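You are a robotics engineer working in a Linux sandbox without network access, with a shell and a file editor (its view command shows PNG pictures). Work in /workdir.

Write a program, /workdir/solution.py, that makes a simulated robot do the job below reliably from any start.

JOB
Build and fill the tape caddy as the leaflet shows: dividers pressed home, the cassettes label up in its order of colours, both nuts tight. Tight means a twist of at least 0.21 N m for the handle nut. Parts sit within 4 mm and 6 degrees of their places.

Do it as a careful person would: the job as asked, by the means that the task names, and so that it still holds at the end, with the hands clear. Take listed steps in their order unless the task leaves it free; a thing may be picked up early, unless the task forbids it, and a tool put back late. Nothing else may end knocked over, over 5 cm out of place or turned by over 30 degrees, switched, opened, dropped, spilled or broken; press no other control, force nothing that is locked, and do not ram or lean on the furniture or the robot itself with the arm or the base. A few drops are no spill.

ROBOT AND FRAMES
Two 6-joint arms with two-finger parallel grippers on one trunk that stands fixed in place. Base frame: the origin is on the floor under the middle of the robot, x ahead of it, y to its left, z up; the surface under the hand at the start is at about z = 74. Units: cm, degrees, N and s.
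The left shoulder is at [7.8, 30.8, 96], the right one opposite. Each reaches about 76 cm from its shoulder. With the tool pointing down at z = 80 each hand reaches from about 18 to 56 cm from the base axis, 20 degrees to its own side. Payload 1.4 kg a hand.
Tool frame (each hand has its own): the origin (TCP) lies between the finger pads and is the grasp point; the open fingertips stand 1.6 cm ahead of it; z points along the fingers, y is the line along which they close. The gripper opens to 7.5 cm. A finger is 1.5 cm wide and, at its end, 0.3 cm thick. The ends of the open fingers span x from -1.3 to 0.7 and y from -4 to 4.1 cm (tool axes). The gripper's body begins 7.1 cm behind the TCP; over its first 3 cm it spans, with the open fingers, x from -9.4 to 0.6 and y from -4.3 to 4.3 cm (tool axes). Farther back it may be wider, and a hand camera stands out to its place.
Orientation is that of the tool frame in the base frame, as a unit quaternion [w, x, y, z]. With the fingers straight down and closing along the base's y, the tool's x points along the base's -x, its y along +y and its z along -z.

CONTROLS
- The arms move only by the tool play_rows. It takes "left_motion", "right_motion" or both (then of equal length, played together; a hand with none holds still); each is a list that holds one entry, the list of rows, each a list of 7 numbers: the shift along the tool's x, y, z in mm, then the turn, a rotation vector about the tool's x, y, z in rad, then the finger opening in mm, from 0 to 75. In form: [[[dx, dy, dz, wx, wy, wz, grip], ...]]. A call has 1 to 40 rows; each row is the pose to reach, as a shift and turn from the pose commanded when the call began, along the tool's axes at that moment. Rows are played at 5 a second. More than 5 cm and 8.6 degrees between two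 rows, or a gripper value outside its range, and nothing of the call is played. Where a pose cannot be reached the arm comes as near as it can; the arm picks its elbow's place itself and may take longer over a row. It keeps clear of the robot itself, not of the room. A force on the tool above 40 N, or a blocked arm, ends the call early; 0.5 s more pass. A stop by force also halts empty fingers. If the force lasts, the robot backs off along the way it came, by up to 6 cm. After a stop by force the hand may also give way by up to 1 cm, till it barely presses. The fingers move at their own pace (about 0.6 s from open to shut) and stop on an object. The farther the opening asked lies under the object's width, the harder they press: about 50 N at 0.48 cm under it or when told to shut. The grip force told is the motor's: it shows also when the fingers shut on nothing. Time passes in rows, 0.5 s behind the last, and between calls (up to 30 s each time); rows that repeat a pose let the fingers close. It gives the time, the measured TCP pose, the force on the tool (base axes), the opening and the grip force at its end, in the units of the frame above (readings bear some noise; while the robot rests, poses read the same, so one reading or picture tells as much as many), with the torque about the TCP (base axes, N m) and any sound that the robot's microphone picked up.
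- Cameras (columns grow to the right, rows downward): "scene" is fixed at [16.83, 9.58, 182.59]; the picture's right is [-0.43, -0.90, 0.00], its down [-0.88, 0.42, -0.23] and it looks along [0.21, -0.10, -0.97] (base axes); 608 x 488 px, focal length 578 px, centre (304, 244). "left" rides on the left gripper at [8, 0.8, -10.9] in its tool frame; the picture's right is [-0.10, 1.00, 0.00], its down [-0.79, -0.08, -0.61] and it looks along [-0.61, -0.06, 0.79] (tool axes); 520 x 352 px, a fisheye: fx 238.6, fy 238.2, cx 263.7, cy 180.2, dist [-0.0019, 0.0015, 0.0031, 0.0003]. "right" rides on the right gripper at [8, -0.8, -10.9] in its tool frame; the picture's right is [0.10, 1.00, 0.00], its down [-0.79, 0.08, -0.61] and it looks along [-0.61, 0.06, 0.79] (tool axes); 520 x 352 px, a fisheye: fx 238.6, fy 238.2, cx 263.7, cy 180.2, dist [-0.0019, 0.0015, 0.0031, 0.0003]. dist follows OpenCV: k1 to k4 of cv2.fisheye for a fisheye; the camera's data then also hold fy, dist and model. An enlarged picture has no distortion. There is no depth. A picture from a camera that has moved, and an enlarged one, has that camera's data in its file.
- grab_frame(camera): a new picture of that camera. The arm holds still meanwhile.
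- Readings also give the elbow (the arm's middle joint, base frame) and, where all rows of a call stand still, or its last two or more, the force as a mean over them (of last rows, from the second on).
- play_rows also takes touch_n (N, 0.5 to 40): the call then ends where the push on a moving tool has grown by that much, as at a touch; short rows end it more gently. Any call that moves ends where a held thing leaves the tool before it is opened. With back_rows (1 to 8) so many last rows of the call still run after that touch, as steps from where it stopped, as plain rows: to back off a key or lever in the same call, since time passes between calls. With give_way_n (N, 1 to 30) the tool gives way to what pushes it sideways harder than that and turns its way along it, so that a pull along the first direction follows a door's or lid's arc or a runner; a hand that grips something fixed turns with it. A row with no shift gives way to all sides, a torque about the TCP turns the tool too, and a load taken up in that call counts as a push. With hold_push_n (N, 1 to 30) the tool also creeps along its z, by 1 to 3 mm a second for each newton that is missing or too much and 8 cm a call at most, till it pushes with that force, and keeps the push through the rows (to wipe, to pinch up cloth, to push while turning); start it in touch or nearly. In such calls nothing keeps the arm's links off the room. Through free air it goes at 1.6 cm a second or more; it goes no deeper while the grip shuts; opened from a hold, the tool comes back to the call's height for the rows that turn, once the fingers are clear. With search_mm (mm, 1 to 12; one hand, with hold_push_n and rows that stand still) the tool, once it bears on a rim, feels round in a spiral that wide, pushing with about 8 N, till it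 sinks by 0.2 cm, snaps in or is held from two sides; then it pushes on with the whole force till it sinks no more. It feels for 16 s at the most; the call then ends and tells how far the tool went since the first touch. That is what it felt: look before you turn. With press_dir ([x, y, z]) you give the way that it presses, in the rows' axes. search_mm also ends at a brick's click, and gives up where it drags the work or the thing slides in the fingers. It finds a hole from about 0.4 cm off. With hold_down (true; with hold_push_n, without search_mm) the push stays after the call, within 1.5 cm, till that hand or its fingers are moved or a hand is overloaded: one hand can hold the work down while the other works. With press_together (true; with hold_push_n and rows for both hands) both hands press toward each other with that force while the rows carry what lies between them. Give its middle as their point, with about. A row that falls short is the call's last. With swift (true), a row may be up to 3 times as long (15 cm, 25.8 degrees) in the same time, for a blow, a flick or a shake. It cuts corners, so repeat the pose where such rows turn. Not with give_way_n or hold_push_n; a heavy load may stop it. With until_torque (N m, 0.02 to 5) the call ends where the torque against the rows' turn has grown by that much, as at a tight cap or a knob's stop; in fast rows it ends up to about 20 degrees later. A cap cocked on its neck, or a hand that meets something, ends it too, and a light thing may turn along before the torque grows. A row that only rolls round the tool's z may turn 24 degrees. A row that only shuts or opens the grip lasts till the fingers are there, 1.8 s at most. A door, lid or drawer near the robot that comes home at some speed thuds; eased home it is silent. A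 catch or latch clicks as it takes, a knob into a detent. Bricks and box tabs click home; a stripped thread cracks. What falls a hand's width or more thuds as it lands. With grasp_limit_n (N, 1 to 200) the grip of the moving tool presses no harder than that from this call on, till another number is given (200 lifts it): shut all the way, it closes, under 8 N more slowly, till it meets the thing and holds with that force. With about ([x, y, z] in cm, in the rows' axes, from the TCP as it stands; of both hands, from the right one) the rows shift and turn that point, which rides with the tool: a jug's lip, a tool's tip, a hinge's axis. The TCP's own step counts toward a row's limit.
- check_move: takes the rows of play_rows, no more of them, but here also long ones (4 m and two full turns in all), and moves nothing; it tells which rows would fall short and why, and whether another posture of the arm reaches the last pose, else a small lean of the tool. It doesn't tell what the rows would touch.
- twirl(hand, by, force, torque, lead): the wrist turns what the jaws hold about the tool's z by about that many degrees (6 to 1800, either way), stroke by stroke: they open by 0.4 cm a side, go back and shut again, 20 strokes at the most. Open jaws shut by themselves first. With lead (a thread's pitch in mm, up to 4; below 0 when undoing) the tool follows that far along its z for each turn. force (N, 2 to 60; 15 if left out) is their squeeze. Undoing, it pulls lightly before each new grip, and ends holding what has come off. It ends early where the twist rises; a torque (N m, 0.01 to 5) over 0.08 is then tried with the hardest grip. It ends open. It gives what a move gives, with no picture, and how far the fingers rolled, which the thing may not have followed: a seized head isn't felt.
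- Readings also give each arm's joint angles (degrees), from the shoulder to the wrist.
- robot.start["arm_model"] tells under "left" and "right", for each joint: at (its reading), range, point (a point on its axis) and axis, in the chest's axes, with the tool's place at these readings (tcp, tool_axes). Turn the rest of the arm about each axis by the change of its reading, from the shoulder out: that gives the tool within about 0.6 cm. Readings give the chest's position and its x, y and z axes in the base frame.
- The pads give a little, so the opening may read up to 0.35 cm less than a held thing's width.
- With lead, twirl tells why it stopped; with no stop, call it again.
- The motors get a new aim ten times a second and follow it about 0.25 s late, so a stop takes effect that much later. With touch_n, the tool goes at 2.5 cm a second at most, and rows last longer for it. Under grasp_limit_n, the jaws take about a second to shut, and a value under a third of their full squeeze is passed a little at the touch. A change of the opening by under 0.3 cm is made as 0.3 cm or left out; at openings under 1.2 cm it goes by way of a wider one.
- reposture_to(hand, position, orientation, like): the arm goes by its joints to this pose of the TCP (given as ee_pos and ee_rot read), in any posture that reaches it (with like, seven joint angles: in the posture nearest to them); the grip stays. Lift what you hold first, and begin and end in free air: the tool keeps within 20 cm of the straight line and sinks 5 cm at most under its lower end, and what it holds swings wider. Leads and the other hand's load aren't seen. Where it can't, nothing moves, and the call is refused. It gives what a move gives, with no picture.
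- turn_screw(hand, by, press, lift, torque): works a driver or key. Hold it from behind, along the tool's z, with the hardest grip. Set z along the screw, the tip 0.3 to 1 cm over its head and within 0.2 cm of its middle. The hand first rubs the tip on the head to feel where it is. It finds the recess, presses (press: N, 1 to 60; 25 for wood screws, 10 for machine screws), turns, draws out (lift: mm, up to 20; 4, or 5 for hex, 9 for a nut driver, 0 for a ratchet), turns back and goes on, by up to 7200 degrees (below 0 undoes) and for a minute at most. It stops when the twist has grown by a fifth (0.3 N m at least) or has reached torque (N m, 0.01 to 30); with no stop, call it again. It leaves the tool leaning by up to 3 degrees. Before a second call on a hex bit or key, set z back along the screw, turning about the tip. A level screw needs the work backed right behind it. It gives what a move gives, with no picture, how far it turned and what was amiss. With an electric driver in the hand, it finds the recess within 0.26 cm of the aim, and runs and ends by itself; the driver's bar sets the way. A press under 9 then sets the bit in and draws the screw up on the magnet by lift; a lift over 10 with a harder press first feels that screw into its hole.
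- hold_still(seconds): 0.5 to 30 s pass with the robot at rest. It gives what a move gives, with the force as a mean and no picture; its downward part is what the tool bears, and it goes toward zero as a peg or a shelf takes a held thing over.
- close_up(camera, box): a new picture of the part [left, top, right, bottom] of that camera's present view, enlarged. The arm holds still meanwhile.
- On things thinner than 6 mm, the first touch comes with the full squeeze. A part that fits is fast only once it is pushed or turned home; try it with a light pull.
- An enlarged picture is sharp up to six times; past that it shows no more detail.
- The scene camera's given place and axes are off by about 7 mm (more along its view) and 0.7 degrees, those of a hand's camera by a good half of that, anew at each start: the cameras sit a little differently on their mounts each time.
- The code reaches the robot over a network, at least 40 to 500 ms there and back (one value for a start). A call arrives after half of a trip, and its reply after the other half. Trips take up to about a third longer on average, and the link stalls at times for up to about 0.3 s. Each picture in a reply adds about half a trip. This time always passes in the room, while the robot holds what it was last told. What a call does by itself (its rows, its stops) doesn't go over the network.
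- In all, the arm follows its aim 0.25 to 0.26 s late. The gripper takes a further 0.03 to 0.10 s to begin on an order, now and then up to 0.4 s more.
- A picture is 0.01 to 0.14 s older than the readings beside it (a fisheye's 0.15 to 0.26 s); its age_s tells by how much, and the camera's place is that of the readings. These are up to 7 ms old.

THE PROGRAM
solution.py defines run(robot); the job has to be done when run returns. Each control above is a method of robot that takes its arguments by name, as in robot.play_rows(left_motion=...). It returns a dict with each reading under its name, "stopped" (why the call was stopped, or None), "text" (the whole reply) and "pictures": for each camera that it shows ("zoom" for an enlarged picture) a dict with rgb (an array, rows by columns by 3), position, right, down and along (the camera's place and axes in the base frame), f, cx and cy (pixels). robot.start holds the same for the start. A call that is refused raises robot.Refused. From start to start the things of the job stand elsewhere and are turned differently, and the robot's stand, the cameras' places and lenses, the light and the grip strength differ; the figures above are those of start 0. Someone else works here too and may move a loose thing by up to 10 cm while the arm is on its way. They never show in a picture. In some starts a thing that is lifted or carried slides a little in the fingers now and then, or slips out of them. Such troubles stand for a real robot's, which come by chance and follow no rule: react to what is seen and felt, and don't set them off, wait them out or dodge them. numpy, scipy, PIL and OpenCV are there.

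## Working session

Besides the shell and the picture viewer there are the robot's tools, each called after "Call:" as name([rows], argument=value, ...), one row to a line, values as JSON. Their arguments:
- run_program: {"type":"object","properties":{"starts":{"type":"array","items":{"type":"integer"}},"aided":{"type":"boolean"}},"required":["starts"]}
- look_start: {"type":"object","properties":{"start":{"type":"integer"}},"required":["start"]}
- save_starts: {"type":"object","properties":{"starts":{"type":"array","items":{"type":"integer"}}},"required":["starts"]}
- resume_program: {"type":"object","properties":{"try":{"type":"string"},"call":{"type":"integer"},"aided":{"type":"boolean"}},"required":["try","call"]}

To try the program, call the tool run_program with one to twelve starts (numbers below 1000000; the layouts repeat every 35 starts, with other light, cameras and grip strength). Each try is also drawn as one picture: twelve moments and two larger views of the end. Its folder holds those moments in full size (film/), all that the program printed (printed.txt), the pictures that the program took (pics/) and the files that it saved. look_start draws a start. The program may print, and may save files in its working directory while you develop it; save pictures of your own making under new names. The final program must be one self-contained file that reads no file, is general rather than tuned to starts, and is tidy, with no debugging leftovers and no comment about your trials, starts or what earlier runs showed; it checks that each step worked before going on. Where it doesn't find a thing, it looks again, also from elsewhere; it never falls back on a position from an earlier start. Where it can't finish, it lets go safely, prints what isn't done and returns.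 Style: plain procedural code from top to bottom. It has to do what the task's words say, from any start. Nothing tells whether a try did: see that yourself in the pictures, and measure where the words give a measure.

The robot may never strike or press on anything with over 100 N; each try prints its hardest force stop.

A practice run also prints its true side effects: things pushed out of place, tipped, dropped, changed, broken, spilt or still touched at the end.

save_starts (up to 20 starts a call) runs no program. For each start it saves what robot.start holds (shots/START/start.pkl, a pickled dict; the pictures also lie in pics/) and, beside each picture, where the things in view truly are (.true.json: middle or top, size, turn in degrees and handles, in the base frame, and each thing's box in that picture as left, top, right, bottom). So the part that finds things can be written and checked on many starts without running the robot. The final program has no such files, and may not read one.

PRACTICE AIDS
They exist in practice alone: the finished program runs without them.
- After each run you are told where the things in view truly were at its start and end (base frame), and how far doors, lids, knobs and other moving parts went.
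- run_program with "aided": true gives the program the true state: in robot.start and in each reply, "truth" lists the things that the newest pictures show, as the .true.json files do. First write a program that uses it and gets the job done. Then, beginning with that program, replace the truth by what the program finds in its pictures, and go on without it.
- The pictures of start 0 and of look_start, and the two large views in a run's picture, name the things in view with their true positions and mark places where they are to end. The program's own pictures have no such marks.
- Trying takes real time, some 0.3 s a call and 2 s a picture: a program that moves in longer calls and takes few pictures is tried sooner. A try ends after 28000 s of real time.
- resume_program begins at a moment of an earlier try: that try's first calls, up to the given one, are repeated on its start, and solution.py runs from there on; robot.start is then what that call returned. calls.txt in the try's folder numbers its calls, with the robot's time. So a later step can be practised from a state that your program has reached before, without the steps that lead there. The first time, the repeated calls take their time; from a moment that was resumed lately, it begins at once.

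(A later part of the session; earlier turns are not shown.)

```bash
cd /workdir && cat src/find.py src/survey.py src/devrun.py src/devtruth.py src/exp5.py
```

```text
# ---------------------------------------------------------------- finding things

# Colours against the table's own: log(red / green), log(blue / green) and log(green), each with its spread.
TONE = dict(table=((0, 0, -0.15), (0.09, 0.075, 0.75)), pale=((0.45, -0.28, 0.18), (0.09, 0.13, 0.36)),
            brown=((0.53, -0.16, -0.5), (0.14, 0.13, 0.42)), shade=((0.47, -0.28, -0.75), (0.2, 0.2, 0.85)),
            brass=((0.55, -1.05, -0.1), (0.25, 0.55, 0.8)), white=((0.28, 0.0, 0.3), (0.09, 0.1, 0.55)),
            cap=((-0.1, 0.5, -0.5), (0.25, 0.22, 0.8)), green=((-0.27, -0.5, 0.0), (0.22, 0.22, 0.7)),
            red=((1.25, -0.1, -0.7), (0.4, 0.2, 0.8)), blue=((-0.1, 0.5, -0.25), (0.22, 0.2, 0.7)),
            yellow=((0.37, -1.0, 0.35), (0.12, 0.5, 0.6)), purple=((0.58, 0.58, -0.5), (0.22, 0.25, 0.7)),
            orange=((0.77, -0.68, 0.0), (0.18, 0.3, 0.6)), black=((0.28, 0.0, -0.8), (0.13, 0.13, 0.5)))
LOOKS = dict(base=("brown", "shade"), divider=("pale", "shade"), handle=("pale", "shade"), upright=("brown", "shade"),
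             nut=("brass", "brass"), bottle=("cap", "white"), leaflet=("white", "white"))


def pixel_grid(pic, step):
    h, w = pic["rgb"].shape[:2]
    return np.stack(np.meshgrid(np.arange(0.0, w, step), np.arange(0.0, h, step)), -1)


def on_plane(pic, uv, z):
    """Where the rays of pixels meet the level plane at height z; far away for those that never do."""
    C = where(pic["camera"] + " camera")
    d = rays(pic, uv) @ C[:3, :3].T
    return C[:3, 3] + d * ((z - C[2, 3]) / np.minimum(d[..., 2], -1e-3))[..., None]


def tones(pic):
    """The picture's colours against the table's, which takes out the camera's brightness and colour cast."""
    if "tones" not in pic:
        rgb, P = smooth(pic, 0.8)[::4, ::4], on_plane(pic, pixel_grid(pic, 4), TABLE)
        r, g, b = np.moveaxis(rgb, -1, 0)
        table = (np.abs(P[..., 0] - 52) < 30) & (np.abs(P[..., 1]) < 55) & (g > 1.15 * r) & (b > r) & (g > 50)
        if table.mean() > 0.12 or pic["camera"] + " tint" not in ROOM:
            ROOM[pic["camera"] + " tint"] = np.median(rgb[table], 0) if table.any() else np.array(PAINT["table"])
        L = np.log((smooth(pic, 0.8) + 6) / (ROOM[pic["camera"] + " tint"] + 6)).astype(np.float32)
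        pic["tones"] = np.stack([L[..., 0] - L[..., 1], L[..., 2] - L[..., 1], L[..., 1]], -1)
    return pic["tones"]


def likeness(tone, paint):
    """From 1 for the paint's own colour down to 0."""
    centre, spread = np.array(TONE[paint], np.float32)
    return 1 / (1 + np.sum(((tone - centre) / spread) ** 2, -1) ** 3 / 3)


def map_table(pic):
    """Widen the known outline of the table by what this picture shows of it."""
    bare = (likeness(tones(pic), "table") > 0.6) & (tones(pic)[..., 2] > -0.5)
    bare = cv2.morphologyEx(bare.astype(np.uint8), cv2.MORPH_OPEN, np.ones((7, 7)))[::3, ::3] > 0
    P = on_plane(pic, pixel_grid(pic, 3)[bare], TABLE)[:, :2]
    P = np.vstack([P[(np.abs(P[:, 0] - 62) < 48) & (np.abs(P[:, 1]) < 80)], ROOM.get("outline", np.zeros((0, 2)))])
    if len(P) > 20:
        outer = ConvexHull(P)
        ROOM["outline"], ROOM["sides"] = P[outer.vertices], outer.equations


def table_margin(P):
    """How far inside the table's outline points lie."""
    return -(P[..., :2] @ ROOM["sides"][:, :2].T + ROOM["sides"][:, 2]).max(-1)


def evidence(pic, kind, colour):
    """Two maps, for a thing's top and its sides: up to 1 where a pixel not yet explained has their colour,
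    down to -1 on the bare table."""
    tone, grid, solids = tones(pic), pixel_grid(pic, 4), surroundings(pic)
    index = cast(0 * UP, rays(pic, grid).reshape(-1, 3), solids)[1].reshape(grid.shape[:2])
    wood = np.array([s["paint"] == "brown" for _, s in solids] + [False])[index]
    off = ~in_view(pic, grid, -2) | (kind != "leaflet") & (table_margin(on_plane(pic, grid, TABLE + 1)) < -2)

    def enlarge(mask):
        return cv2.resize(mask.astype(np.uint8), tone.shape[1::-1], interpolation=cv2.INTER_NEAREST) > 0

    known = cv2.dilate(((index >= 0) | off).astype(np.uint8), np.ones((2, 2)))
    bare = likeness(tone, "table")
    if kind in LOOKS:
        top, side = (likeness(tone, paint) for paint in LOOKS[kind])
    else:
        top = np.max([likeness(tone, paint) for paint in (COLOURS[:6] if kind == "rack" else [colour])], 0)
        top = side = np.maximum(top, 0.45 * (1 - bare) * (1 - likeness(tone, "pale")) * (1 - likeness(tone, "brown")))
    maps = [np.where(enlarge(known), 0, 1.2 * like - 0.2 - 0.8 * bare) for like in (top, np.maximum(side, 0.8 * top))]
    if kind not in ("upright", "base", "leaflet", "rack"):
        maps[0] = np.where(enlarge(cv2.erode(wood.astype(np.uint8), np.ones((3, 3)))), 1.3 * top - 0.3, maps[0])
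    return np.pad(np.stack(maps, -1), ((1, 1), (1, 1), (0, 0))).astype(np.float32)


@lru_cache(None)
def skin(kind):
    """Points on a thing's surface, each with its normal times the area it stands for."""
    solids = dict(bottle=part_shape("bottle")[::2], rack=part_shape("rack")[:1] + [
        box(RACK_SLOTS[3], [21.5, 10.9, 6.9], "mixed")]).get(kind, part_shape(kind, "mixed")[:1])
    points, normals = [], []
    for s in solids:
        half = s["half"]
        cell = np.sqrt(half @ np.roll(half, 1) * 8 / 150)
        for i in range(3):
            counts = np.where(np.arange(3) == i, 1, np.clip(np.round(2 * half / cell), 2, 26)).astype(int)
            P = np.stack(np.meshgrid(*[(np.arange(n) + 0.5) / n * 2 - 1 for n in counts]), -1).reshape(-1, 3)
            for sign in (-1, 1):
                P[:, i] = sign
                Q, N = P.copy(), np.tile(sign * np.eye(3)[i] * 4 * half.prod() / half[i] / len(P), (len(P), 1))
                if s["kind"] == "cone":
                    Q[:, :2] = unit(P[:, :2]) * np.abs(P[:, :2]).max(1, keepdims=True)
                    N = 0.8 * (N if i == 2 else Q * [1, 1, 0] * np.linalg.norm(N[0]))
                points.append(apply(s["T"], Q * half))
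                normals.append(N)
    return np.vstack(points), np.vstack(normals)


def stances(kind):
    """The ways a thing may be found resting on the table, one for each that looks different."""
    if kind == "base":
        return [shift(TABLE * UP)]
    if kind == "leaflet":
        return [pose(rot([0, 30 * DEG, 0]), (TABLE + 13.15) * UP)]
    turns = dict(divider=[(0, 90, 0), (0, 0, 0), (90, 0, 0)], upright=[(0, 0, 0), (0, 90, 0), (90, 0, 0)],
                 cassette=[(0, 90, 0), (0, 0, 0), (90, 0, 0)], handle=[(0, 0, 0), (90, 0, 0)],
                 bottle=[(0, 0, 0), (90, 0, 0)]).get(kind, [(0, 0, 0)])
    turns = [rot(np.radians(turn)) for turn in turns]
    return [pose(R, UP * (TABLE + np.abs(R[2]) @ SIZE[kind] / 2)) for R in turns]


def explained(pic, maps, kind, stance, spots):
    """For poses (x, y, yaw): the area of the picture that a thing would explain there, and all that it covers."""
    points, normals = skin(kind)
    upper = normals @ stance[2, :3] > -1e-6
    points, normals = points[upper], normals[upper]
    top = points[:, 2] > 2.3 if kind == "bottle" else unit(normals) @ stance[2, :3] > 0.45
    T = inv(where(pic["camera"] + " camera")) @ shift(spots * [1, 1, 0]) @ spin(spots[:, 2]) @ stance
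    turn = np.swapaxes(T[:, :3, :3], 1, 2)
    P = points @ turn + T[:, None, :3, 3]
    area = np.maximum(-np.sum(unit(P) * (normals @ turn), -1), 0)
    values = pick_pixels(maps, project(pic, P) + 1)
    return np.sum(area * np.where(top, values[..., 0], values[..., 1]), 1), area.sum(1)


def guesses(pic, kind, colour=None, near=None, reach=np.inf, count=3):
    """The poses at which a thing of this kind best explains what is unexplained in a picture, best first."""
    maps, rng, found = evidence(pic, kind, colour), np.random.default_rng(0), []
    seeds = np.argwhere(cv2.blur(maps[1:-1, 1:-1, 0], (3, 3)) > 0.55)[:, ::-1].astype(float)
    size = np.abs(skin(kind)[0]).max()
    for stance in stances(kind):
        top = apply(stance, skin(kind)[0])[:, 2].max() if kind != "leaflet" else stance[2, 3]
        P = on_plane(pic, seeds, top)
        P = P[(table_margin(P) > 0) & (np.linalg.norm(P[:, :2] - (0 if near is None else near[:2]), axis=1) < reach)]
        if len(P) < 4:
            continue
        P = P[np.unique(np.round(P[:, :2] / min(size / 4, 2.0)), axis=0, return_index=True)[1]]
        spots = np.column_stack([P[rng.integers(len(P), size=min(60 * len(P), 2400)), :2], np.zeros(min(60 * len(P), 2400))])
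        spots[:, 2] = rng.uniform(-1, 1, len(spots)) * (0.8 if kind == "leaflet" else np.pi)
        score = explained(pic, maps, kind, stance, spots)[0]
        for _ in range(count + 1):
            if score.max() <= 0:
                break
            best = spots[np.argmax(score)]
            score[np.linalg.norm(spots[:, :2] - best[:2], axis=1) < 0.8 * size] = 0
            for width in (1, 0.7, 0.5, 0.35, 0.25, 0.15, 0.1):
                tries = best + width * rng.standard_normal((70, 3)) * [0.25 * size ** 0.8, 0.25 * size ** 0.8, 0.5 / size ** 0.4]
                tries[0] = best
                gain, area = explained(pic, maps, kind, stance, tries)
                best = tries[np.argsort(-gain)[:3]].mean(0) if width < 0.3 else tries[np.argmax(gain)]
            if gain.max() > 0.3 * area[np.argmax(gain)] and table_margin(best) > 1:
                found.append((gain.max(), gain.max() / area[np.argmax(gain)], shift(best * [1, 1, 0]) @ spin(best[2]) @ stance))
    found.sort(key=lambda guess: -guess[0])
    log("guesses", kind, [(round(float(g), 1), round(float(q), 2), T[:3, 3].round(1).tolist()) for g, q, T in found[:4]])
    return [T for _, _, T in found]


def suppose(pic, name, kind, T, colour=None):
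    """Enter a thing at a pose that was guessed from a picture."""
    add_thing(name, kind, T, level_cov(T, 8.0, 25, 1.0 if kind == "leaflet" else 0.03), colour)
    camera, size = pic["camera"] + " camera", THING[name]["shape"][0]["reach"]
    sight = unit(relative(name, camera)[0][:3, 3])
    noise = variances(0.15 + 0.05 * size, 2 + 12 / size)
    noise[:3, :3] += 9.0 * np.outer(sight, sight)
    tie(name, camera, noise)


def find_in(pic, name, kind, colour=None, near=None, reach=np.inf):
    """Look for a thing in a picture and check each guess in an enlarged one. Tells whether it was found."""
    tried = []
    THING.pop(name, None)
    for T in guesses(pic, kind, colour, near, reach):
        if len(tried) == 3 or any(np.linalg.norm(T[:2, 3] - p) < 2.5 for p in tried):
            continue
        tried.append(T[:2, 3])
        suppose(pic, name, kind, T, colour)
        corners, size = corners_of(name), THING.pop(name)["shape"][0]["reach"]
        close = snapshot(pic["camera"], corners, 10)
        options = [G for G in guesses(close, kind, colour, T[:3, 3], size + 2, 0)][:2]
        options += [G @ spin(np.pi) for G in options if kind == "base"]
        marks = []
        for G in options:
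            suppose(close, name, kind, G, colour)
            fit = fit_thing(close, name)
            marks.append(fit["share"] * min(fit["count"] / 25, 1) - 0.1 * (len(marks) > 0 and kind != "base"))
        log("marks", name, np.array(marks))
        if marks and max(marks) > (0.45 if kind in ("base", "rack", "leaflet") else 0.6):
            suppose(close, name, kind, options[np.argmax(marks)], colour)
            believe(fit_thing(close, name))
            if kind in ("divider", "upright"):
                read_holes(close, name)
            return True
        THING.pop(name, None)
    return False


# ---------------------------------------------------------------- the survey

DIVIDERS = ["divider %d" % k for k in range(1, 7)]
UPRIGHTS, NUTS = ["upright 1", "upright 2"], ["nut 1", "nut 2"]
LOOSE = ["leaflet", "base", "rack", "handle", "bottle"] + UPRIGHTS + DIVIDERS + NUTS


def find_missing(camera, names):
    """Look for those of the things whose place is unknown. Tells whether all are known now."""
    if any(name not in THING for name in names):
        pic, failed = snapshot(camera), set()
        map_table(pic)
        for name in names:
            kind = "cassette" if name in COLOURS else name.split()[0]
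            if name not in THING and name.split()[0] not in failed:
                if not find_in(pic, name, kind, name if name in COLOURS else None):
                    failed.add(name.split()[0])
        keep(pic, list(THING))
    return all(name in THING for name in names)


def step_aside(hand):
    """Swing an arm to where it hides least of the table from the scene camera."""
    x, y = np.meshgrid(np.arange(27, 70, 3.0), np.arange(-50, 52, 3.0))
    P = np.column_stack([x.ravel(), y.ravel(), np.full(x.size, TABLE + 1)])
    eye, now = where("scene camera")[:3, 3], ARM[hand]["joints"]
    q = np.radians(RANDOM.uniform([-125, -35, 85, 60, 90, 0], [-20, 15, 130, 80, 90, 0], (60, 6)))
    q = q[(posture_gap(hand, q, obstacles()) > 2.5) & (tool_at(hand, q)[:, 2, 2] < -0.8)]
    cost = travel(now, q) / 3000
    for k, posture in enumerate(q):
        ARM[hand]["joints"] = posture
        cost[k] += np.mean(cast(eye, unit(P - eye), arm_solids(hand))[1] >= 0)
    ARM[hand]["joints"] = now
    return any(go(hand, posture) for posture in q[np.argsort(cost)[:3]])


def nearer_hand(point):
    return HANDS[int(point[1] < 0)]


def view_from_above(hand, point, distances):
    patch = point + np.array([(x, y, 0) for x in (-7, 0, 7) for y in (-7, 0, 7)])
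    q = find_view(hand, patch, distances, hidden=list(THING), slopes=(40, 88))
    return q is not None and reach(hand, q)


def search(names, near=None):
    """Look for things with every camera, from more and more places. Tells whether all were found."""
    before, ROOM["unsure"] = ROOM.get("unsure"), True
    spots = [np.array([x, y, TABLE]) for x in (58, 36) for y in (0, 25, -25, 45, -45)]
    spots = [near] * 2 + sorted(spots, key=lambda p: np.linalg.norm(p - near)) if near is not None else spots
    found = find_missing("scene", names)
    for k, spot in enumerate(spots + spots[::-1]):
        hand = nearer_hand(spot) if k % 2 == 0 or abs(spot[1]) > 15 else other(nearer_hand(spot))
        if not found and ARM[hand]["held"] is None and view_from_above(hand, spot, (26, 36)):
            found = find_missing(hand, names)
        if not found and k in (2, len(spots)):
            for hand in HANDS:
                step_aside(hand)
            found = find_missing("scene", names)
    ROOM["unsure"] = before
    return found


def calibrate(hand):
    """Learn an arm's true geometry by looking at the base from several sides."""
    pics, sights, good = [], [], 0

    def liking(sight):
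        return sum(3 * np.exp(-np.sum((sight - earlier) ** 2, 1) / 0.3) for earlier in sights) + 0 * sight[:, 0]

    for k in range(9):
        q = find_view(hand, corners_of("base"), (32, 42) if good < 2 else (24, 36), liking, ["base"])
        if good < 5 and q is not None and reach(hand, q):
            sights.append(unit(where("base")[:3, 3] - where(hand + " camera")[:3, 3]))
            pics.append(snapshot(hand))
            fit = fit_thing(pics[-1], "base")
            if fit["share"] < 0.6:
                fit = max(fit, *[fit_thing(pics[-1], "base", variances(cm, 2 * cm)) for cm in (1.0, 2.5)], key=lambda f: f["share"])
            log("calibrate", hand, fit["share"], fit["count"], fit["surprise"], fit["change"] * [1, 1, 1, 57, 57, 57])
            if fit["share"] > 0.5:
                believe(fit)
                good += 1
            keep(pics[-1], ["base"])
        if good == 3 and q is not None:
            find_missing(hand, LOOSE)
        if good == 5:
            break
    return bool(pics) and calibrate_mount(hand, pics) and good >= 3


def read_colours(pic, spots, hidden):
    """The colours at seven groups of points, each colour once, or None if the picture leaves doubt."""
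    P = apply(inv(where(pic["camera"] + " camera")), spots)
    uv, dist = project(pic, P), np.linalg.norm(P, axis=-1)
    depth = cast(0 * UP, unit(P).reshape(-1, 3), surroundings(pic, [hidden]))[0].reshape(dist.shape)
    seen, tone = in_view(pic, uv, 3) & (depth > dist - 0.5), pick_pixels(tones(pic), uv)
    if seen.sum(1).min() < 3:
        return None
    distance = np.array([[np.median(np.linalg.norm((t[s] - TONE[c][0]) / TONE[c][1] * [1, 1, 0.5], axis=1))
                          for c in COLOURS] for t, s in zip(tone, seen)])
    order = linear_sum_assignment(distance)[1]
    log("colours", hidden, [COLOURS[k] for k in order], distance[range(7), order], np.sort(distance)[:, 1])
    return [COLOURS[k] for k in order] if (distance.argmin(1) == order).all() and distance[range(7), order].max() < 2.5 else None


def colours_on(name, spots):
    """Read a row of colours on a thing, with the scene camera or else from nearer."""
    for camera in ("scene", "left", "right", "left", "right", "left"):
        flat = apply(where(name), spots.reshape(-1, 3))
        if camera in HANDS:
            q = find_view(camera, flat[::5], (22, 42), hidden=[name], slopes=(20, 60) if name == "leaflet" else (55, 88))
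            if q is None or not reach(camera, q):
                continue
        pic = snapshot(camera, flat, 25)
        found = track(pic, name) and read_colours(pic, apply(where(name), spots), name)
        keep(pic, [name])
        if found:
            return found
    return None


def survey():
    """Find all things, calibrate both arms and read the colours. Gives the leaflet's order, or None."""
    ROOM.update(lens=LINK["robot"].start["pictures"]["scene"], unsure=True)
    map_table(adopt(ROOM["lens"], "scene"))
    for hand in HANDS:
        step_aside(hand)
    find_missing("scene", LOOSE)
    if not search(["leaflet", "base"]):
        return None
    for hand in HANDS:
        if not calibrate(hand) and not calibrate(hand):
            return None
    search(LOOSE)
    patch = np.array([(x, side * y, 0) for x in (-0.3, 0, 0.3) for y in (3.8, 4.3, 4.8) for side in (-1, 1)])
    drawn = np.array([[MIDDLE + PITCH * (k - 3), 0, 0] + patch for k in range(7)])
    order = colours_on("leaflet", PANEL + 0.518 * drawn[..., [2, 0, 1]] * [1, -1, 1])
    racked = "rack" in THING and colours_on("rack", np.array([slot + 3.45 * UP + patch for slot in RACK_SLOTS]))
    for colour, slot in zip(racked or (), RACK_SLOTS):
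        add_thing(colour, "cassette", shift(slot), variances([0.1, 0.15, 0.03], [0.1, 1.0, 0.7]), colour, "rack")
        THING["rack"]["shape"] = THING["rack"]["shape"][:1]
    ROOM["unsure"] = False
    return order if racked else None


import sys,pickle,time,os,traceback
np.set_printoptions(precision=2,suppress=True,linewidth=200)
DEV=dict(n=0,calls=0,t0=time.time(),clock=0,file=None)
def log(*w):
    print('[%d %.0fs %.0f]'%(DEV['calls'],DEV['clock'],time.process_time()),*[('%.3g'%x if isinstance(x,float) else x) for x in w],file=DEV['file'],flush=True)
def bgr(pic,scale=1): return cv2.resize(np.ascontiguousarray(pic['rgb'][...,::-1]),None,fx=scale,fy=scale,interpolation=cv2.INTER_CUBIC if scale>=1 else cv2.INTER_AREA)
def dots(im,uv,scale=1,col=(0,0,255),r=14):
    for u in uv: cv2.circle(im,(int(((u[0]+.5)*scale-.5)*16),int(((u[1]+.5)*scale-.5)*16)),r,col,-1,cv2.LINE_AA,4)
    return im
def draw(pic,names=None,scale=1,im=None,col=(0,0,255),step=9.0):
    if im is None: im=bgr(pic,scale)
    for n in names or THING:
        T=relative(pic['camera']+' camera',n)[0]
        m=edge_samples(pic,T,THING[n]['shape'],surroundings(pic,[n]),step)
        dots(im,project(pic,apply(T,m['X'])),scale,col)
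    return im
def keep(pic,names,tag=''):
    im=draw(pic,names) if names else bgr(pic); cv2.putText(im,'%d %s %s'%(DEV['calls'],pic['camera'],tag),(4,16),0,0.55,(255,0,255),2)
    cv2.imwrite('o%04d.jpg'%DEV['calls'],im,[1,80])
STATE=lambda:(VALUE,BLOCK,PARENT,THING,FILTER,ARM,ROOM)
def checkpoint(tag=''):
    pickle.dump(STATE(),open('state%04d.pkl'%DEV['calls'],'wb')); log('checkpoint',tag)
def restore(path):
    for d,s in zip(STATE(),pickle.load(open(path,'rb'))): d.clear(); d.update(s)
    DEV['calls']=int(path[-8:-4])
class Spy:
    def __init__(s,robot): s.r=robot; s.start=robot.start; s.Refused=robot.Refused
    def __getattr__(s,name):
        f=getattr(s.r,name)
        def call(**kw):
            r=f(**kw); DEV['calls']+=1; DEV['clock']=r.get('clock',DEV['clock'])
            if 'truth' in r: DEV['truth']=r['truth']
            odd={k:v for k,v in r.items() if not k.startswith(('left_','right_','chest')) and 'joints allow' not in k and 'cx and cy' not in k and not k.startswith('stopped in') and k not in('clock','pictures','text','truth','taken') and v is not None}
            if odd: log(name,'ODD',odd)
            return r
        return call
def dev_begin(robot):
    DEV['file']=open('log.txt','w'); LINK['robot']=Spy(robot)
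def add_truth(things,cm=0.1,deg=0.7):
    n={}
    for t in things:
        kind=t['name'].split()[-1]; col=t['name'].split()[0] if kind=='cassette' else None
        n[kind]=n.get(kind,0)+1
        name=col or (kind+' %d'%n[kind] if kind in('divider','upright') else kind)
        T=shift(t['centre'])@spin(t['yaw']*DEG)
        if kind=='base': T[2,3]=TABLE
        if t['tilt']==90: T=T@pose(rot([0,np.pi/2,0]),0*UP)
        if kind=='cassette': T[2,3]=78.05
        add_thing(name,kind,T,level_cov(T,cm,deg,0.5 if kind=='cassette' else 0.03),col)
def goal_poses(kind,x):
    z=dict(divider=PLATE+1.9,upright=PLATE+5.25,cassette=PLATE+3.45,handle=PLATE+11.3,nut=ROD_TOP+0.55,bottle=0.8+3.7)[kind]
    yaws=np.arange(24)*15*DEG if kind in ROUND else (0,np.pi)
    G=[where('base')@shift([x,0,z])@spin(a) for a in yaws]
    if kind=='handle': G+=[g@pose(rot([np.pi,0,0]),0*UP) for g in G]
    return G
def run(robot):
    dev_begin(robot); start_filter(robot.start)
    log('ORDER',survey(),'missing',[n for n in LOOSE if n not in THING])
    for n in THING: log(n,where(n)[:3,3],np.degrees(rotvec(where(n)[:3,:3])),THING[n].get('oriented'))
    checkpoint()
```

```bash
cd /workdir && cat src/exp0.py src/exp4.py src/exp3.py; cat dev.py; ls runs; cat runs/014_start0/log.txt | tail -40; ls runs/014_start0 | head -80
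```

```text
def see(cam,names,points=None,tag='',border=8):
    pic=snapshot(cam,np.vstack([corners_of(n) for n in names]) if points is None else points,border)
    for n in names:
        f=fit_thing(pic,n)
        log('see',cam,n,'share %.2f n %d surprise %.1f'%(f['share'],f['count'],f['surprise']),f['change']*[1,1,1,57,57,57])
        if f['share']>0.45 and f['count']>8: believe(f)
    keep(pic,names,tag)
    return pic
def calib():
    for hand in HANDS:
        pics=[];sights=[]
        for k in range(5):
            q=find_view(hand,corners_of('base'),(32,42) if k<2 else (24,36),lambda s:sum(3*np.exp(-np.sum((s-o)**2,1)/0.3) for o in sights)+0*s[:,0],['base'],seed=k)
            log('view',np.degrees(q),go(hand,q))
            sights.append(unit(where('base')[:3,3]-where(hand+' camera')[:3,3]))
            pic=snapshot(hand); pics.append(pic)
            f=fit_thing(pic,'base'); log('see',hand,'share %.2f n %d surprise %.1f'%(f['share'],f['count'],f['surprise']),f['change']*[1,1,1,57,57,57])
            if f['share']>0.45: believe(f)
            keep(pic,['base'])
        calibrate_mount(hand,pics)
        log('park',go(hand,np.radians([-25,-10,95,65,90,0])))
def err(hand,T):
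    W=where(hand); return np.r_[(W[:3,3]-T[:3,3])*10,np.degrees(W[:3,:3]@offset(T,W)[3:])]
def settle(hand,T,tol=0.07,n=4):
    for k in range(n):
        e=err(hand,T)
        if np.linalg.norm(e[:2])<tol*10 and abs(e[2])<1.5 and np.abs(e[3:]).max()<0.6: break
        play(hand,[moved(ARM[hand]['command'],0.7*offset(where(hand),T))]*2)
    log('settled',k,err(hand,T))
def nudge(hand,T,step=0.5,**o):
    goal=ARM[hand]['command']@inv(where(hand))@T
    return play(hand,line(ARM[hand]['command'],goal,step)+[goal],**o)
def up(h): return shift(h*UP)
def tell(tag,r,hand):
    log(tag,'pos',where(hand)[:3,3],'F',np.array(r.get(hand+'_mean force',r[hand+'_force'])),'M',np.array(r[hand+'_wrist_torque']),'gap',r[hand+'_finger_gap'],'grip',r[hand+'_grip_force'])
def pick(hand,name,g,force=30):
    kind=THING[name]['kind']; G,width,opening,_=grasps(kind)
    ARM[hand]['grip']=opening[g]*10
    log('go',go(hand,solve_exactly(hand,up(3.5)@where(name)@G[g])))
    see(hand,[name],tag='hover',border=14)
    T=where(name)@G[g]
    nudge(hand,up(1.5)@T,1.0); settle(hand,up(1.5)@T,0.12,2)
    r=nudge(hand,T,touch_n=10); tell('down',r,hand); log(err(hand,T))
    see(hand,[name],tag='low')
    r=set_grip(hand,0,grasp_limit_n=force); tell('shut',r,hand)
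    rel=relative(hand,name)[0]
    i=np.argmax(np.abs(rel[1,:3])); ax=rel[:3,i]*np.sign(rel[1,i]); log('rel y',rel[1,3],'axis',ax)
    rel=pose(rot(np.cross(ax,[0,1,0]))@rel[:3,:3],rel[:3,3]*[1,0,1])
    A=adjoint(pose(rel[:3,:3].T,0*UP))
    set_block(name,rel,A@variances([0.1,0.04,0.1],[0.5,1.5,0.5])@A.T,hand); ARM[hand]['held']=name
    r=slide(hand,up(3.5)@T); tell('lifted',r,hand)
    see(hand,[name],tag='held')
def put(hand,name,Tg,opening):
    T=Tg@inv(VALUE[name])
    log('go',go(hand,solve_exactly(hand,up(3.0)@T)))
    r=nudge(hand,up(0.5)@T,1.0); tell('above',r,hand)
    r=nudge(hand,up(-0.3)@T,0.15,touch_n=5); tell('touch',r,hand); log('part z err',where(name)[2,3]-Tg[2,3])
    r=set_grip(hand,opening); tell('open',r,hand)
    W=where(name); Tn=pose(Tg[:3,:3],[*W[:2,3],Tg[2,3]])
    set_block(name,Tn,level_cov(Tn,0.2,2.0)); ARM[hand]['held']=None
    slide(hand,up(3.5)@where(hand))
    see(hand,[name],tag='put',border=14)
def observe(hand,names,points):
    o=other(hand); mine=unit(points.mean(0)-where(hand+' camera')[:3,3])
    q=find_view(o,points,(20,32),lambda s:3*np.abs(s@mine)**2,names,slopes=(20,70))
    log('observer',None if q is None else go(o,q))
PARK=np.radians([-25,-10,95,65,90,0])
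def truth(word):
    return [(t['centre'],t['yaw'],t['tilt']) for t in DEV.get('truth',[]) if word in t['name'] and t['centre'][2]>76]
def run(robot):
    dev_begin(robot); restore('/workdir/runs/011_start0/state0059.pkl')
    name='divider 3'; hand='right'
    seat=where('base')@shift([MIDDLE+PITCH*0.5,0,3.9])
    h=lambda:(where(name)[2,3]-seat[2,3])*10
    c0=ARM[hand]['command']
    set_grip(hand,0,grasp_limit_n=200)
    r=play(hand,line(c0,up(-1.3)@c0,0.3)); tell('down',r,hand); log(h())
    for f in (5,10,15,20,25,30):
        r=play(hand,[ARM[hand]['command']]*8,hold_push_n=f,press_dir=(-ARM[hand]['command'][2,:3]).tolist()); tell('push %d'%f,r,hand); log(h(),r['text'][:300] if f==5 else '')
        ARM[hand]['command']=read_pose(r,hand)
        r=LINK['robot'].hold_still(seconds=0.5); take_in(r); tell('  after',r,hand); log(h())
        snapshot('left',corners_of(name)); log(truth('divider'),truth('base'))
    for k in range(4):
        r=play(hand,[up(0.2)@ARM[hand]['command']]*3); tell('pull',r,hand); log(h())
    snapshot('left',corners_of(name)); log(truth('divider'),truth('base'))
def step_aside(hand):
    x, y = np.meshgrid(np.arange(26, 70, 3.0), np.arange(-50, 52, 3.0))
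    P = np.column_stack([x.ravel(), y.ravel(), np.full(x.size, TABLE + 1)])
    eye, now, scored = where("scene camera")[:3, 3], ARM[hand]["joints"], []
    for swing in (-30, -50, -70, -90, -110, -125):
        q = np.radians([swing, -16, 114, 74, 90, 0])
        ARM[hand]["joints"] = q
        scored.append((np.mean(cast(eye, unit(P - eye), arm_solids(hand))[1] >= 0) - 0.0002 * swing, swing, q))
    ARM[hand]["joints"] = now
    log(hand,[(round(a,2),b) for a,b,_ in scored])
    return any(go(hand, q) for _, _, q in sorted(scored))
def run(robot):
    dev_begin(robot); start_filter(robot.start); ROOM['lens']=robot.start['pictures']['scene']
    out=[]
    def save(pic): out.append(dict(pic=pic,joints={h:ARM[h]['joints'] for h in HANDS}))
    for hand in HANDS: log(step_aside(hand))
    save(snapshot('scene'))
    for r in (0,228):
        for c in (0,174,348):
            save(adopt(LINK['robot'].close_up(camera='scene',box=[c,r,c+260,r+260])['pictures']['zoom'],'scene'))
    for hand in HANDS:
        for j in (-20,30):
            go(hand,np.radians([j,-5,95,62,90,0])); save(snapshot(hand))
        go(hand,np.radians([-40,-16,114,74,90,0]))
    pickle.dump(dict(start=robot.start,pics=out),open('survey.pkl','wb'))
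import sys,pickle,json,os,time
MODS='kin state cam shapes parts track look find move plan goal survey'.split()+os.environ.get('MORE','').split()
for _m in MODS:
    exec(compile(open(f'/workdir/src/{_m}.py').read(),f'/workdir/src/{_m}.py','exec'))
np.set_printoptions(precision=3,suppress=True,linewidth=200)
def shot(s): return pickle.load(open(f'/workdir/shots/{s}/start.pkl','rb'))
def bgr(pic,scale=1): return cv2.resize(np.ascontiguousarray(pic['rgb'][...,::-1]),None,fx=scale,fy=scale,interpolation=cv2.INTER_CUBIC if scale>=1 else cv2.INTER_AREA)
def dots(im,uv,scale=1,col=(0,0,255),r=14):
    for u in uv: cv2.circle(im,(int(((u[0]+.5)*scale-.5)*16),int(((u[1]+.5)*scale-.5)*16)),r,col,-1,cv2.LINE_AA,4)
    return im
def draw(pic,names=None,scale=1,im=None,col=(0,0,255),step=7.0):
    if im is None: im=bgr(pic,scale)
    for n in names or THING:
        T=relative(pic['camera']+' camera',n)[0]
        m=edge_samples(pic,T,THING[n]['shape'],surroundings(pic,[n]),step)
        dots(im,project(pic,apply(T,m['X'])),scale,col)
    return im
def sheet(ims,out,cols=4):
    h=max(i.shape[0] for i in ims); w=max(i.shape[1] for i in ims)
    ims=[np.pad(i,((0,h-i.shape[0]),(0,w-i.shape[1]),(0,0))) for i in ims]
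    while len(ims)%cols: ims.append(ims[0]*0)
    cv2.imwrite(out,np.vstack([np.hstack(ims[i:i+cols]) for i in range(0,len(ims),cols)]))
def truth_of(s):
    out=[]
    for c in ('scene','right','left'):
        for t in json.load(open(f'/workdir/shots/{s}/pics/000_{c}.true.json'))['things']:
            if not any(t['centre']==o['centre'] for o in out): out.append(t)
    return out
exec(open('/workdir/src/devtruth.py').read())
def load_state(path='/workdir/v/state0.pkl'):
    for d,s in zip((VALUE,BLOCK,PARENT,THING,FILTER,ARM),pickle.load(open(path,'rb'))): d.clear(); d.update(s)
def sync(l):
    for h in HANDS: note_joints(h,inverse(h,read_pose(l['r'],h))[0]); ARM[h]['gap']=l['r'][h+'_finger_gap']
    return adopt(l['pic'],l['cam'])
def all_points(pic,T,shape,step=12.0):
    P=[]
    for Ts,s in spread_out(shape,T):
        if s['edges']:
            for p,t in outline(s,inv(Ts)[:3,3],step*np.linalg.norm(Ts[:3,3])/pic['f']): P.append(apply(Ts,p))
    return np.vstack(P)
def fit_geometry(views,g,names,rounds=(10,8,6,5,4,3,3),sd=0.3):
    from scipy.spatial import cKDTree
    for reach in rounds:
        H=np.eye(len(names))/sd**2; b=np.zeros(len(names)); store=[]; allm=[]
        for v in views:
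            pic,T=v['pic'],v['T']; make=lambda g:part_shape(v['kind'],v['colour'],g)
            m=edge_samples(pic,T,make(g),v['others'],12.0)
            if len(m['X'])<6: store.append(None); continue
            found,trust,J=edge_offsets(pic,T,m,reach)
            P=apply(T,m['X']); K=[]
            for n in names:
                Q=all_points(pic,T,make({**g,n:g[n]+1e-3})); d,i=cKDTree(Q).query(P)
                k=np.sum((project(pic,Q[i])-project(pic,P))*m['across'],1)/1e-3; k[d>0.02]=0; K.append(k)
            K=np.array(K).T
            w=trust/(1+(found/(0.4*reach))**2)**2/3
            pr=np.linalg.inv(v['cov'])
            A=J.T@(J*w[:,None])+pr; Bm=J.T@(K*w[:,None]); a=J.T@(w*found)-pr@offset(v['T0'],T)
            H+=K.T@(K*w[:,None])-Bm.T@np.linalg.solve(A,Bm); b+=K.T@(w*found)-Bm.T@np.linalg.solve(A,a)
            store.append((A,Bm,a)); allm.append(found[trust>0.3])
        d=np.linalg.solve(H,b)
        for n,x in zip(names,d): g[n]+=x
        for v,s in zip(views,store):
            if s is not None: v['T']=moved(v['T'],np.linalg.solve(s[0],s[2]-s[1]@d))
    print('mad %.2f'%np.median(np.abs(np.concatenate(allm))),' '.join('%s=%.3f(%.3f)'%(n,g[n],s) for n,s in zip(names,np.sqrt(np.diag(np.linalg.inv(H))))))
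    return g
def view_of(pic,n):
    T,H,cov=relative(pic['camera']+' camera',n)
    return dict(pic=pic,T=T,T0=T,cov=cov+variances(0.01,0.03),others=surroundings(pic,[n]),kind=THING[n]['kind'],colour=THING[n]['colour'],name=n)
def survey(s,run='012'):
    d=pickle.load(open(f'/workdir/runs/{run}_start{s}/survey.pkl','rb')); THING.clear(); start_filter(d['start']); return d['pics']
def enter(l):
    for h in HANDS: note_joints(h,l['joints'][h])
    return l['pic']

def log(*w): print(*[('%.3g'%x if isinstance(x,float) else x) for x in w])
def fake_zoom(pics):
    def snap(camera,points=None,border=8):
        if points is None: return pics[0]
        P=apply(inv(where(camera+' camera')),points)
        inside=[p for p in pics[1:] if in_view(p,project(p,P),1).all()]
        return dict(inside[0] if inside else pics[0])
    return snap
002_start0
003_start0
004_start0
005_start5
007_start0
008_start0
009_start0
010_start0
011_start0
012_start0
012_start1
012_start2
012_start3
013_start0
014_start0
014_start3
[18 6s 7] guesses nut [(6.3, 0.83, [59.1, -4.2, 74.6])]
[18 6s 7] marks nut 2 [0.97]
[20 21s 8] calibrate left 0.855 310 3.7 [ 0.95 -2.42 -0.34 -4.38 -1.25 -0.3 ]
[22 27s 8] calibrate left 0.831 266 2.12 [-0.48  0.36 -0.25  0.33 -0.02 -0.14]
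[24 33s 8] calibrate left 0.865 289 1.23 [-0.03  0.08 -0.18 -0.13  0.04 -0.03]
[27 42s 8] calibrate left 0.962 289 3.3 [ 0.16  0.09  0.1  -0.31 -0.06  0.17]
[29 45s 8] calibrate left 0.89 355 2.43 [ 0.05 -0.17 -0.03 -0.25  0.03 -0.08]
[29 45s 8] mount left 0.983 [-0.   -0.23 13.34] [-0.1  -0.4  13.39]
[31 49s 8] calibrate right 0.797 316 0.754 [ 0.81 -0.94 -0.71 -1.63 -0.72 -0.89]
[33 55s 8] calibrate right 0.75 256 2.18 [ 0.04 -0.11 -0.02  0.33 -0.38 -0.24]
[35 62s 9] calibrate right 0.846 259 8.24 [-0.24  0.25 -0.04  0.42 -0.21 -0.35]
[35 62s 9] mount right 1 [-0.21  0.06 13.15] [-0.27 -0.11 13.34]
[36 62s 9] track scene leaflet share 0.774 155 surprise 3.91 [ 0.01 -0.14  0.01 -0.   -0.08  0.07] 
[36 62s 9] colours leaflet ['green', 'red', 'blue', 'yellow', 'purple', 'orange', 'black'] [0.43 0.44 0.52 1.08 0.32 1.11 0.3 ] [4.1  3.68 2.74 2.18 3.19 2.69 2.4 ]
[37 62s 9] track scene rack share 0.83 724 surprise 0.497 [ 0.01 -0.    0.02  0.03  0.05  0.02] 
[37 62s 9] colours rack ['purple', 'red', 'black', 'yellow', 'green', 'orange', 'blue'] [0.14 0.15 0.44 0.75 0.57 0.8  0.35] [3.1  3.51 2.21 3.18 4.73 3.66 3.27]
[37 62s 9] ORDER ['green', 'red', 'blue', 'yellow', 'purple', 'orange', 'black'] missing []
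[37 62s 9] leaflet [72.39  5.15 87.1 ] [ 0.66 30.46 -3.11] None
[37 62s 9] base [46.11 -0.62 74.  ] [ -0.01   0.   -90.  ] None
[37 62s 9] rack [37.23 32.24 75.2 ] [  0.01   0.   -82.53] None
[37 62s 9] handle [33.96 -5.5  74.8 ] [-0.   -0.   79.63] None
[37 62s 9] bottle [ 32.74 -23.81  77.7 ] [ 0.    0.   61.41] None
[37 62s 9] upright 1 [ 45.6  -32.76  79.25] [  -0.     -0.01 -112.1 ] True
[37 62s 9] upright 2 [ 45.64 -24.78  79.25] [   0.     -0.   -116.01] True
[37 62s 9] divider 1 [58.24  5.19 74.7 ] [ 101.21   41.35 -101.2 ] None
[37 62s 9] divider 2 [ 55.13 -23.52  74.7 ] [-93.81  49.36  93.81] True
[37 62s 9] divider 3 [ 38.46 -43.42  74.7 ] [-47.24  80.72  47.24] None
[37 62s 9] divider 4 [ 55.65 -37.69  74.7 ] [-119.91   14.59  119.91] True
[37 62s 9] divider 5 [ 39.07 -24.04  74.7 ] [ 127.25    0.06 -127.25] None
[37 62s 9] divider 6 [ 32.29 -31.13  74.7 ] [-60.75  74.33  60.75] True
[37 62s 9] nut 1 [54.91 28.38 74.55] [  0.    -0.   -71.76] None
[37 62s 9] nut 2 [59.8  -4.15 74.55] [  0.    -0.   -42.04] None
[37 62s 9] purple [35.94 42.05 78.05] [  0.01   0.   -82.53] None
[37 62s 9] red [36.37 38.78 78.05] [  0.01   0.   -82.53] None
[37 62s 9] black [36.8  35.51 78.05] [  0.01   0.   -82.53] None
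[37 62s 9] yellow [37.23 32.24 78.05] [  0.01   0.   -82.53] None
[37 62s 9] green [37.65 28.96 78.05] [  0.01   0.   -82.53] None
[37 62s 9] orange [38.08 25.69 78.05] [  0.01   0.   -82.53] None
[37 62s 9] blue [38.51 22.42 78.05] [  0.01   0.   -82.53] None
[37 62s 9] checkpoint 
calls.txt
film
film.png
log.txt
o0018.jpg
o0020.jpg
o0022.jpg
o0024.jpg
o0027.jpg
o0029.jpg
o0031.jpg
o0033.jpg
o0035.jpg
o0036.jpg
o0037.jpg
pics
printed.txt
solution.py
state0037.pkl
```

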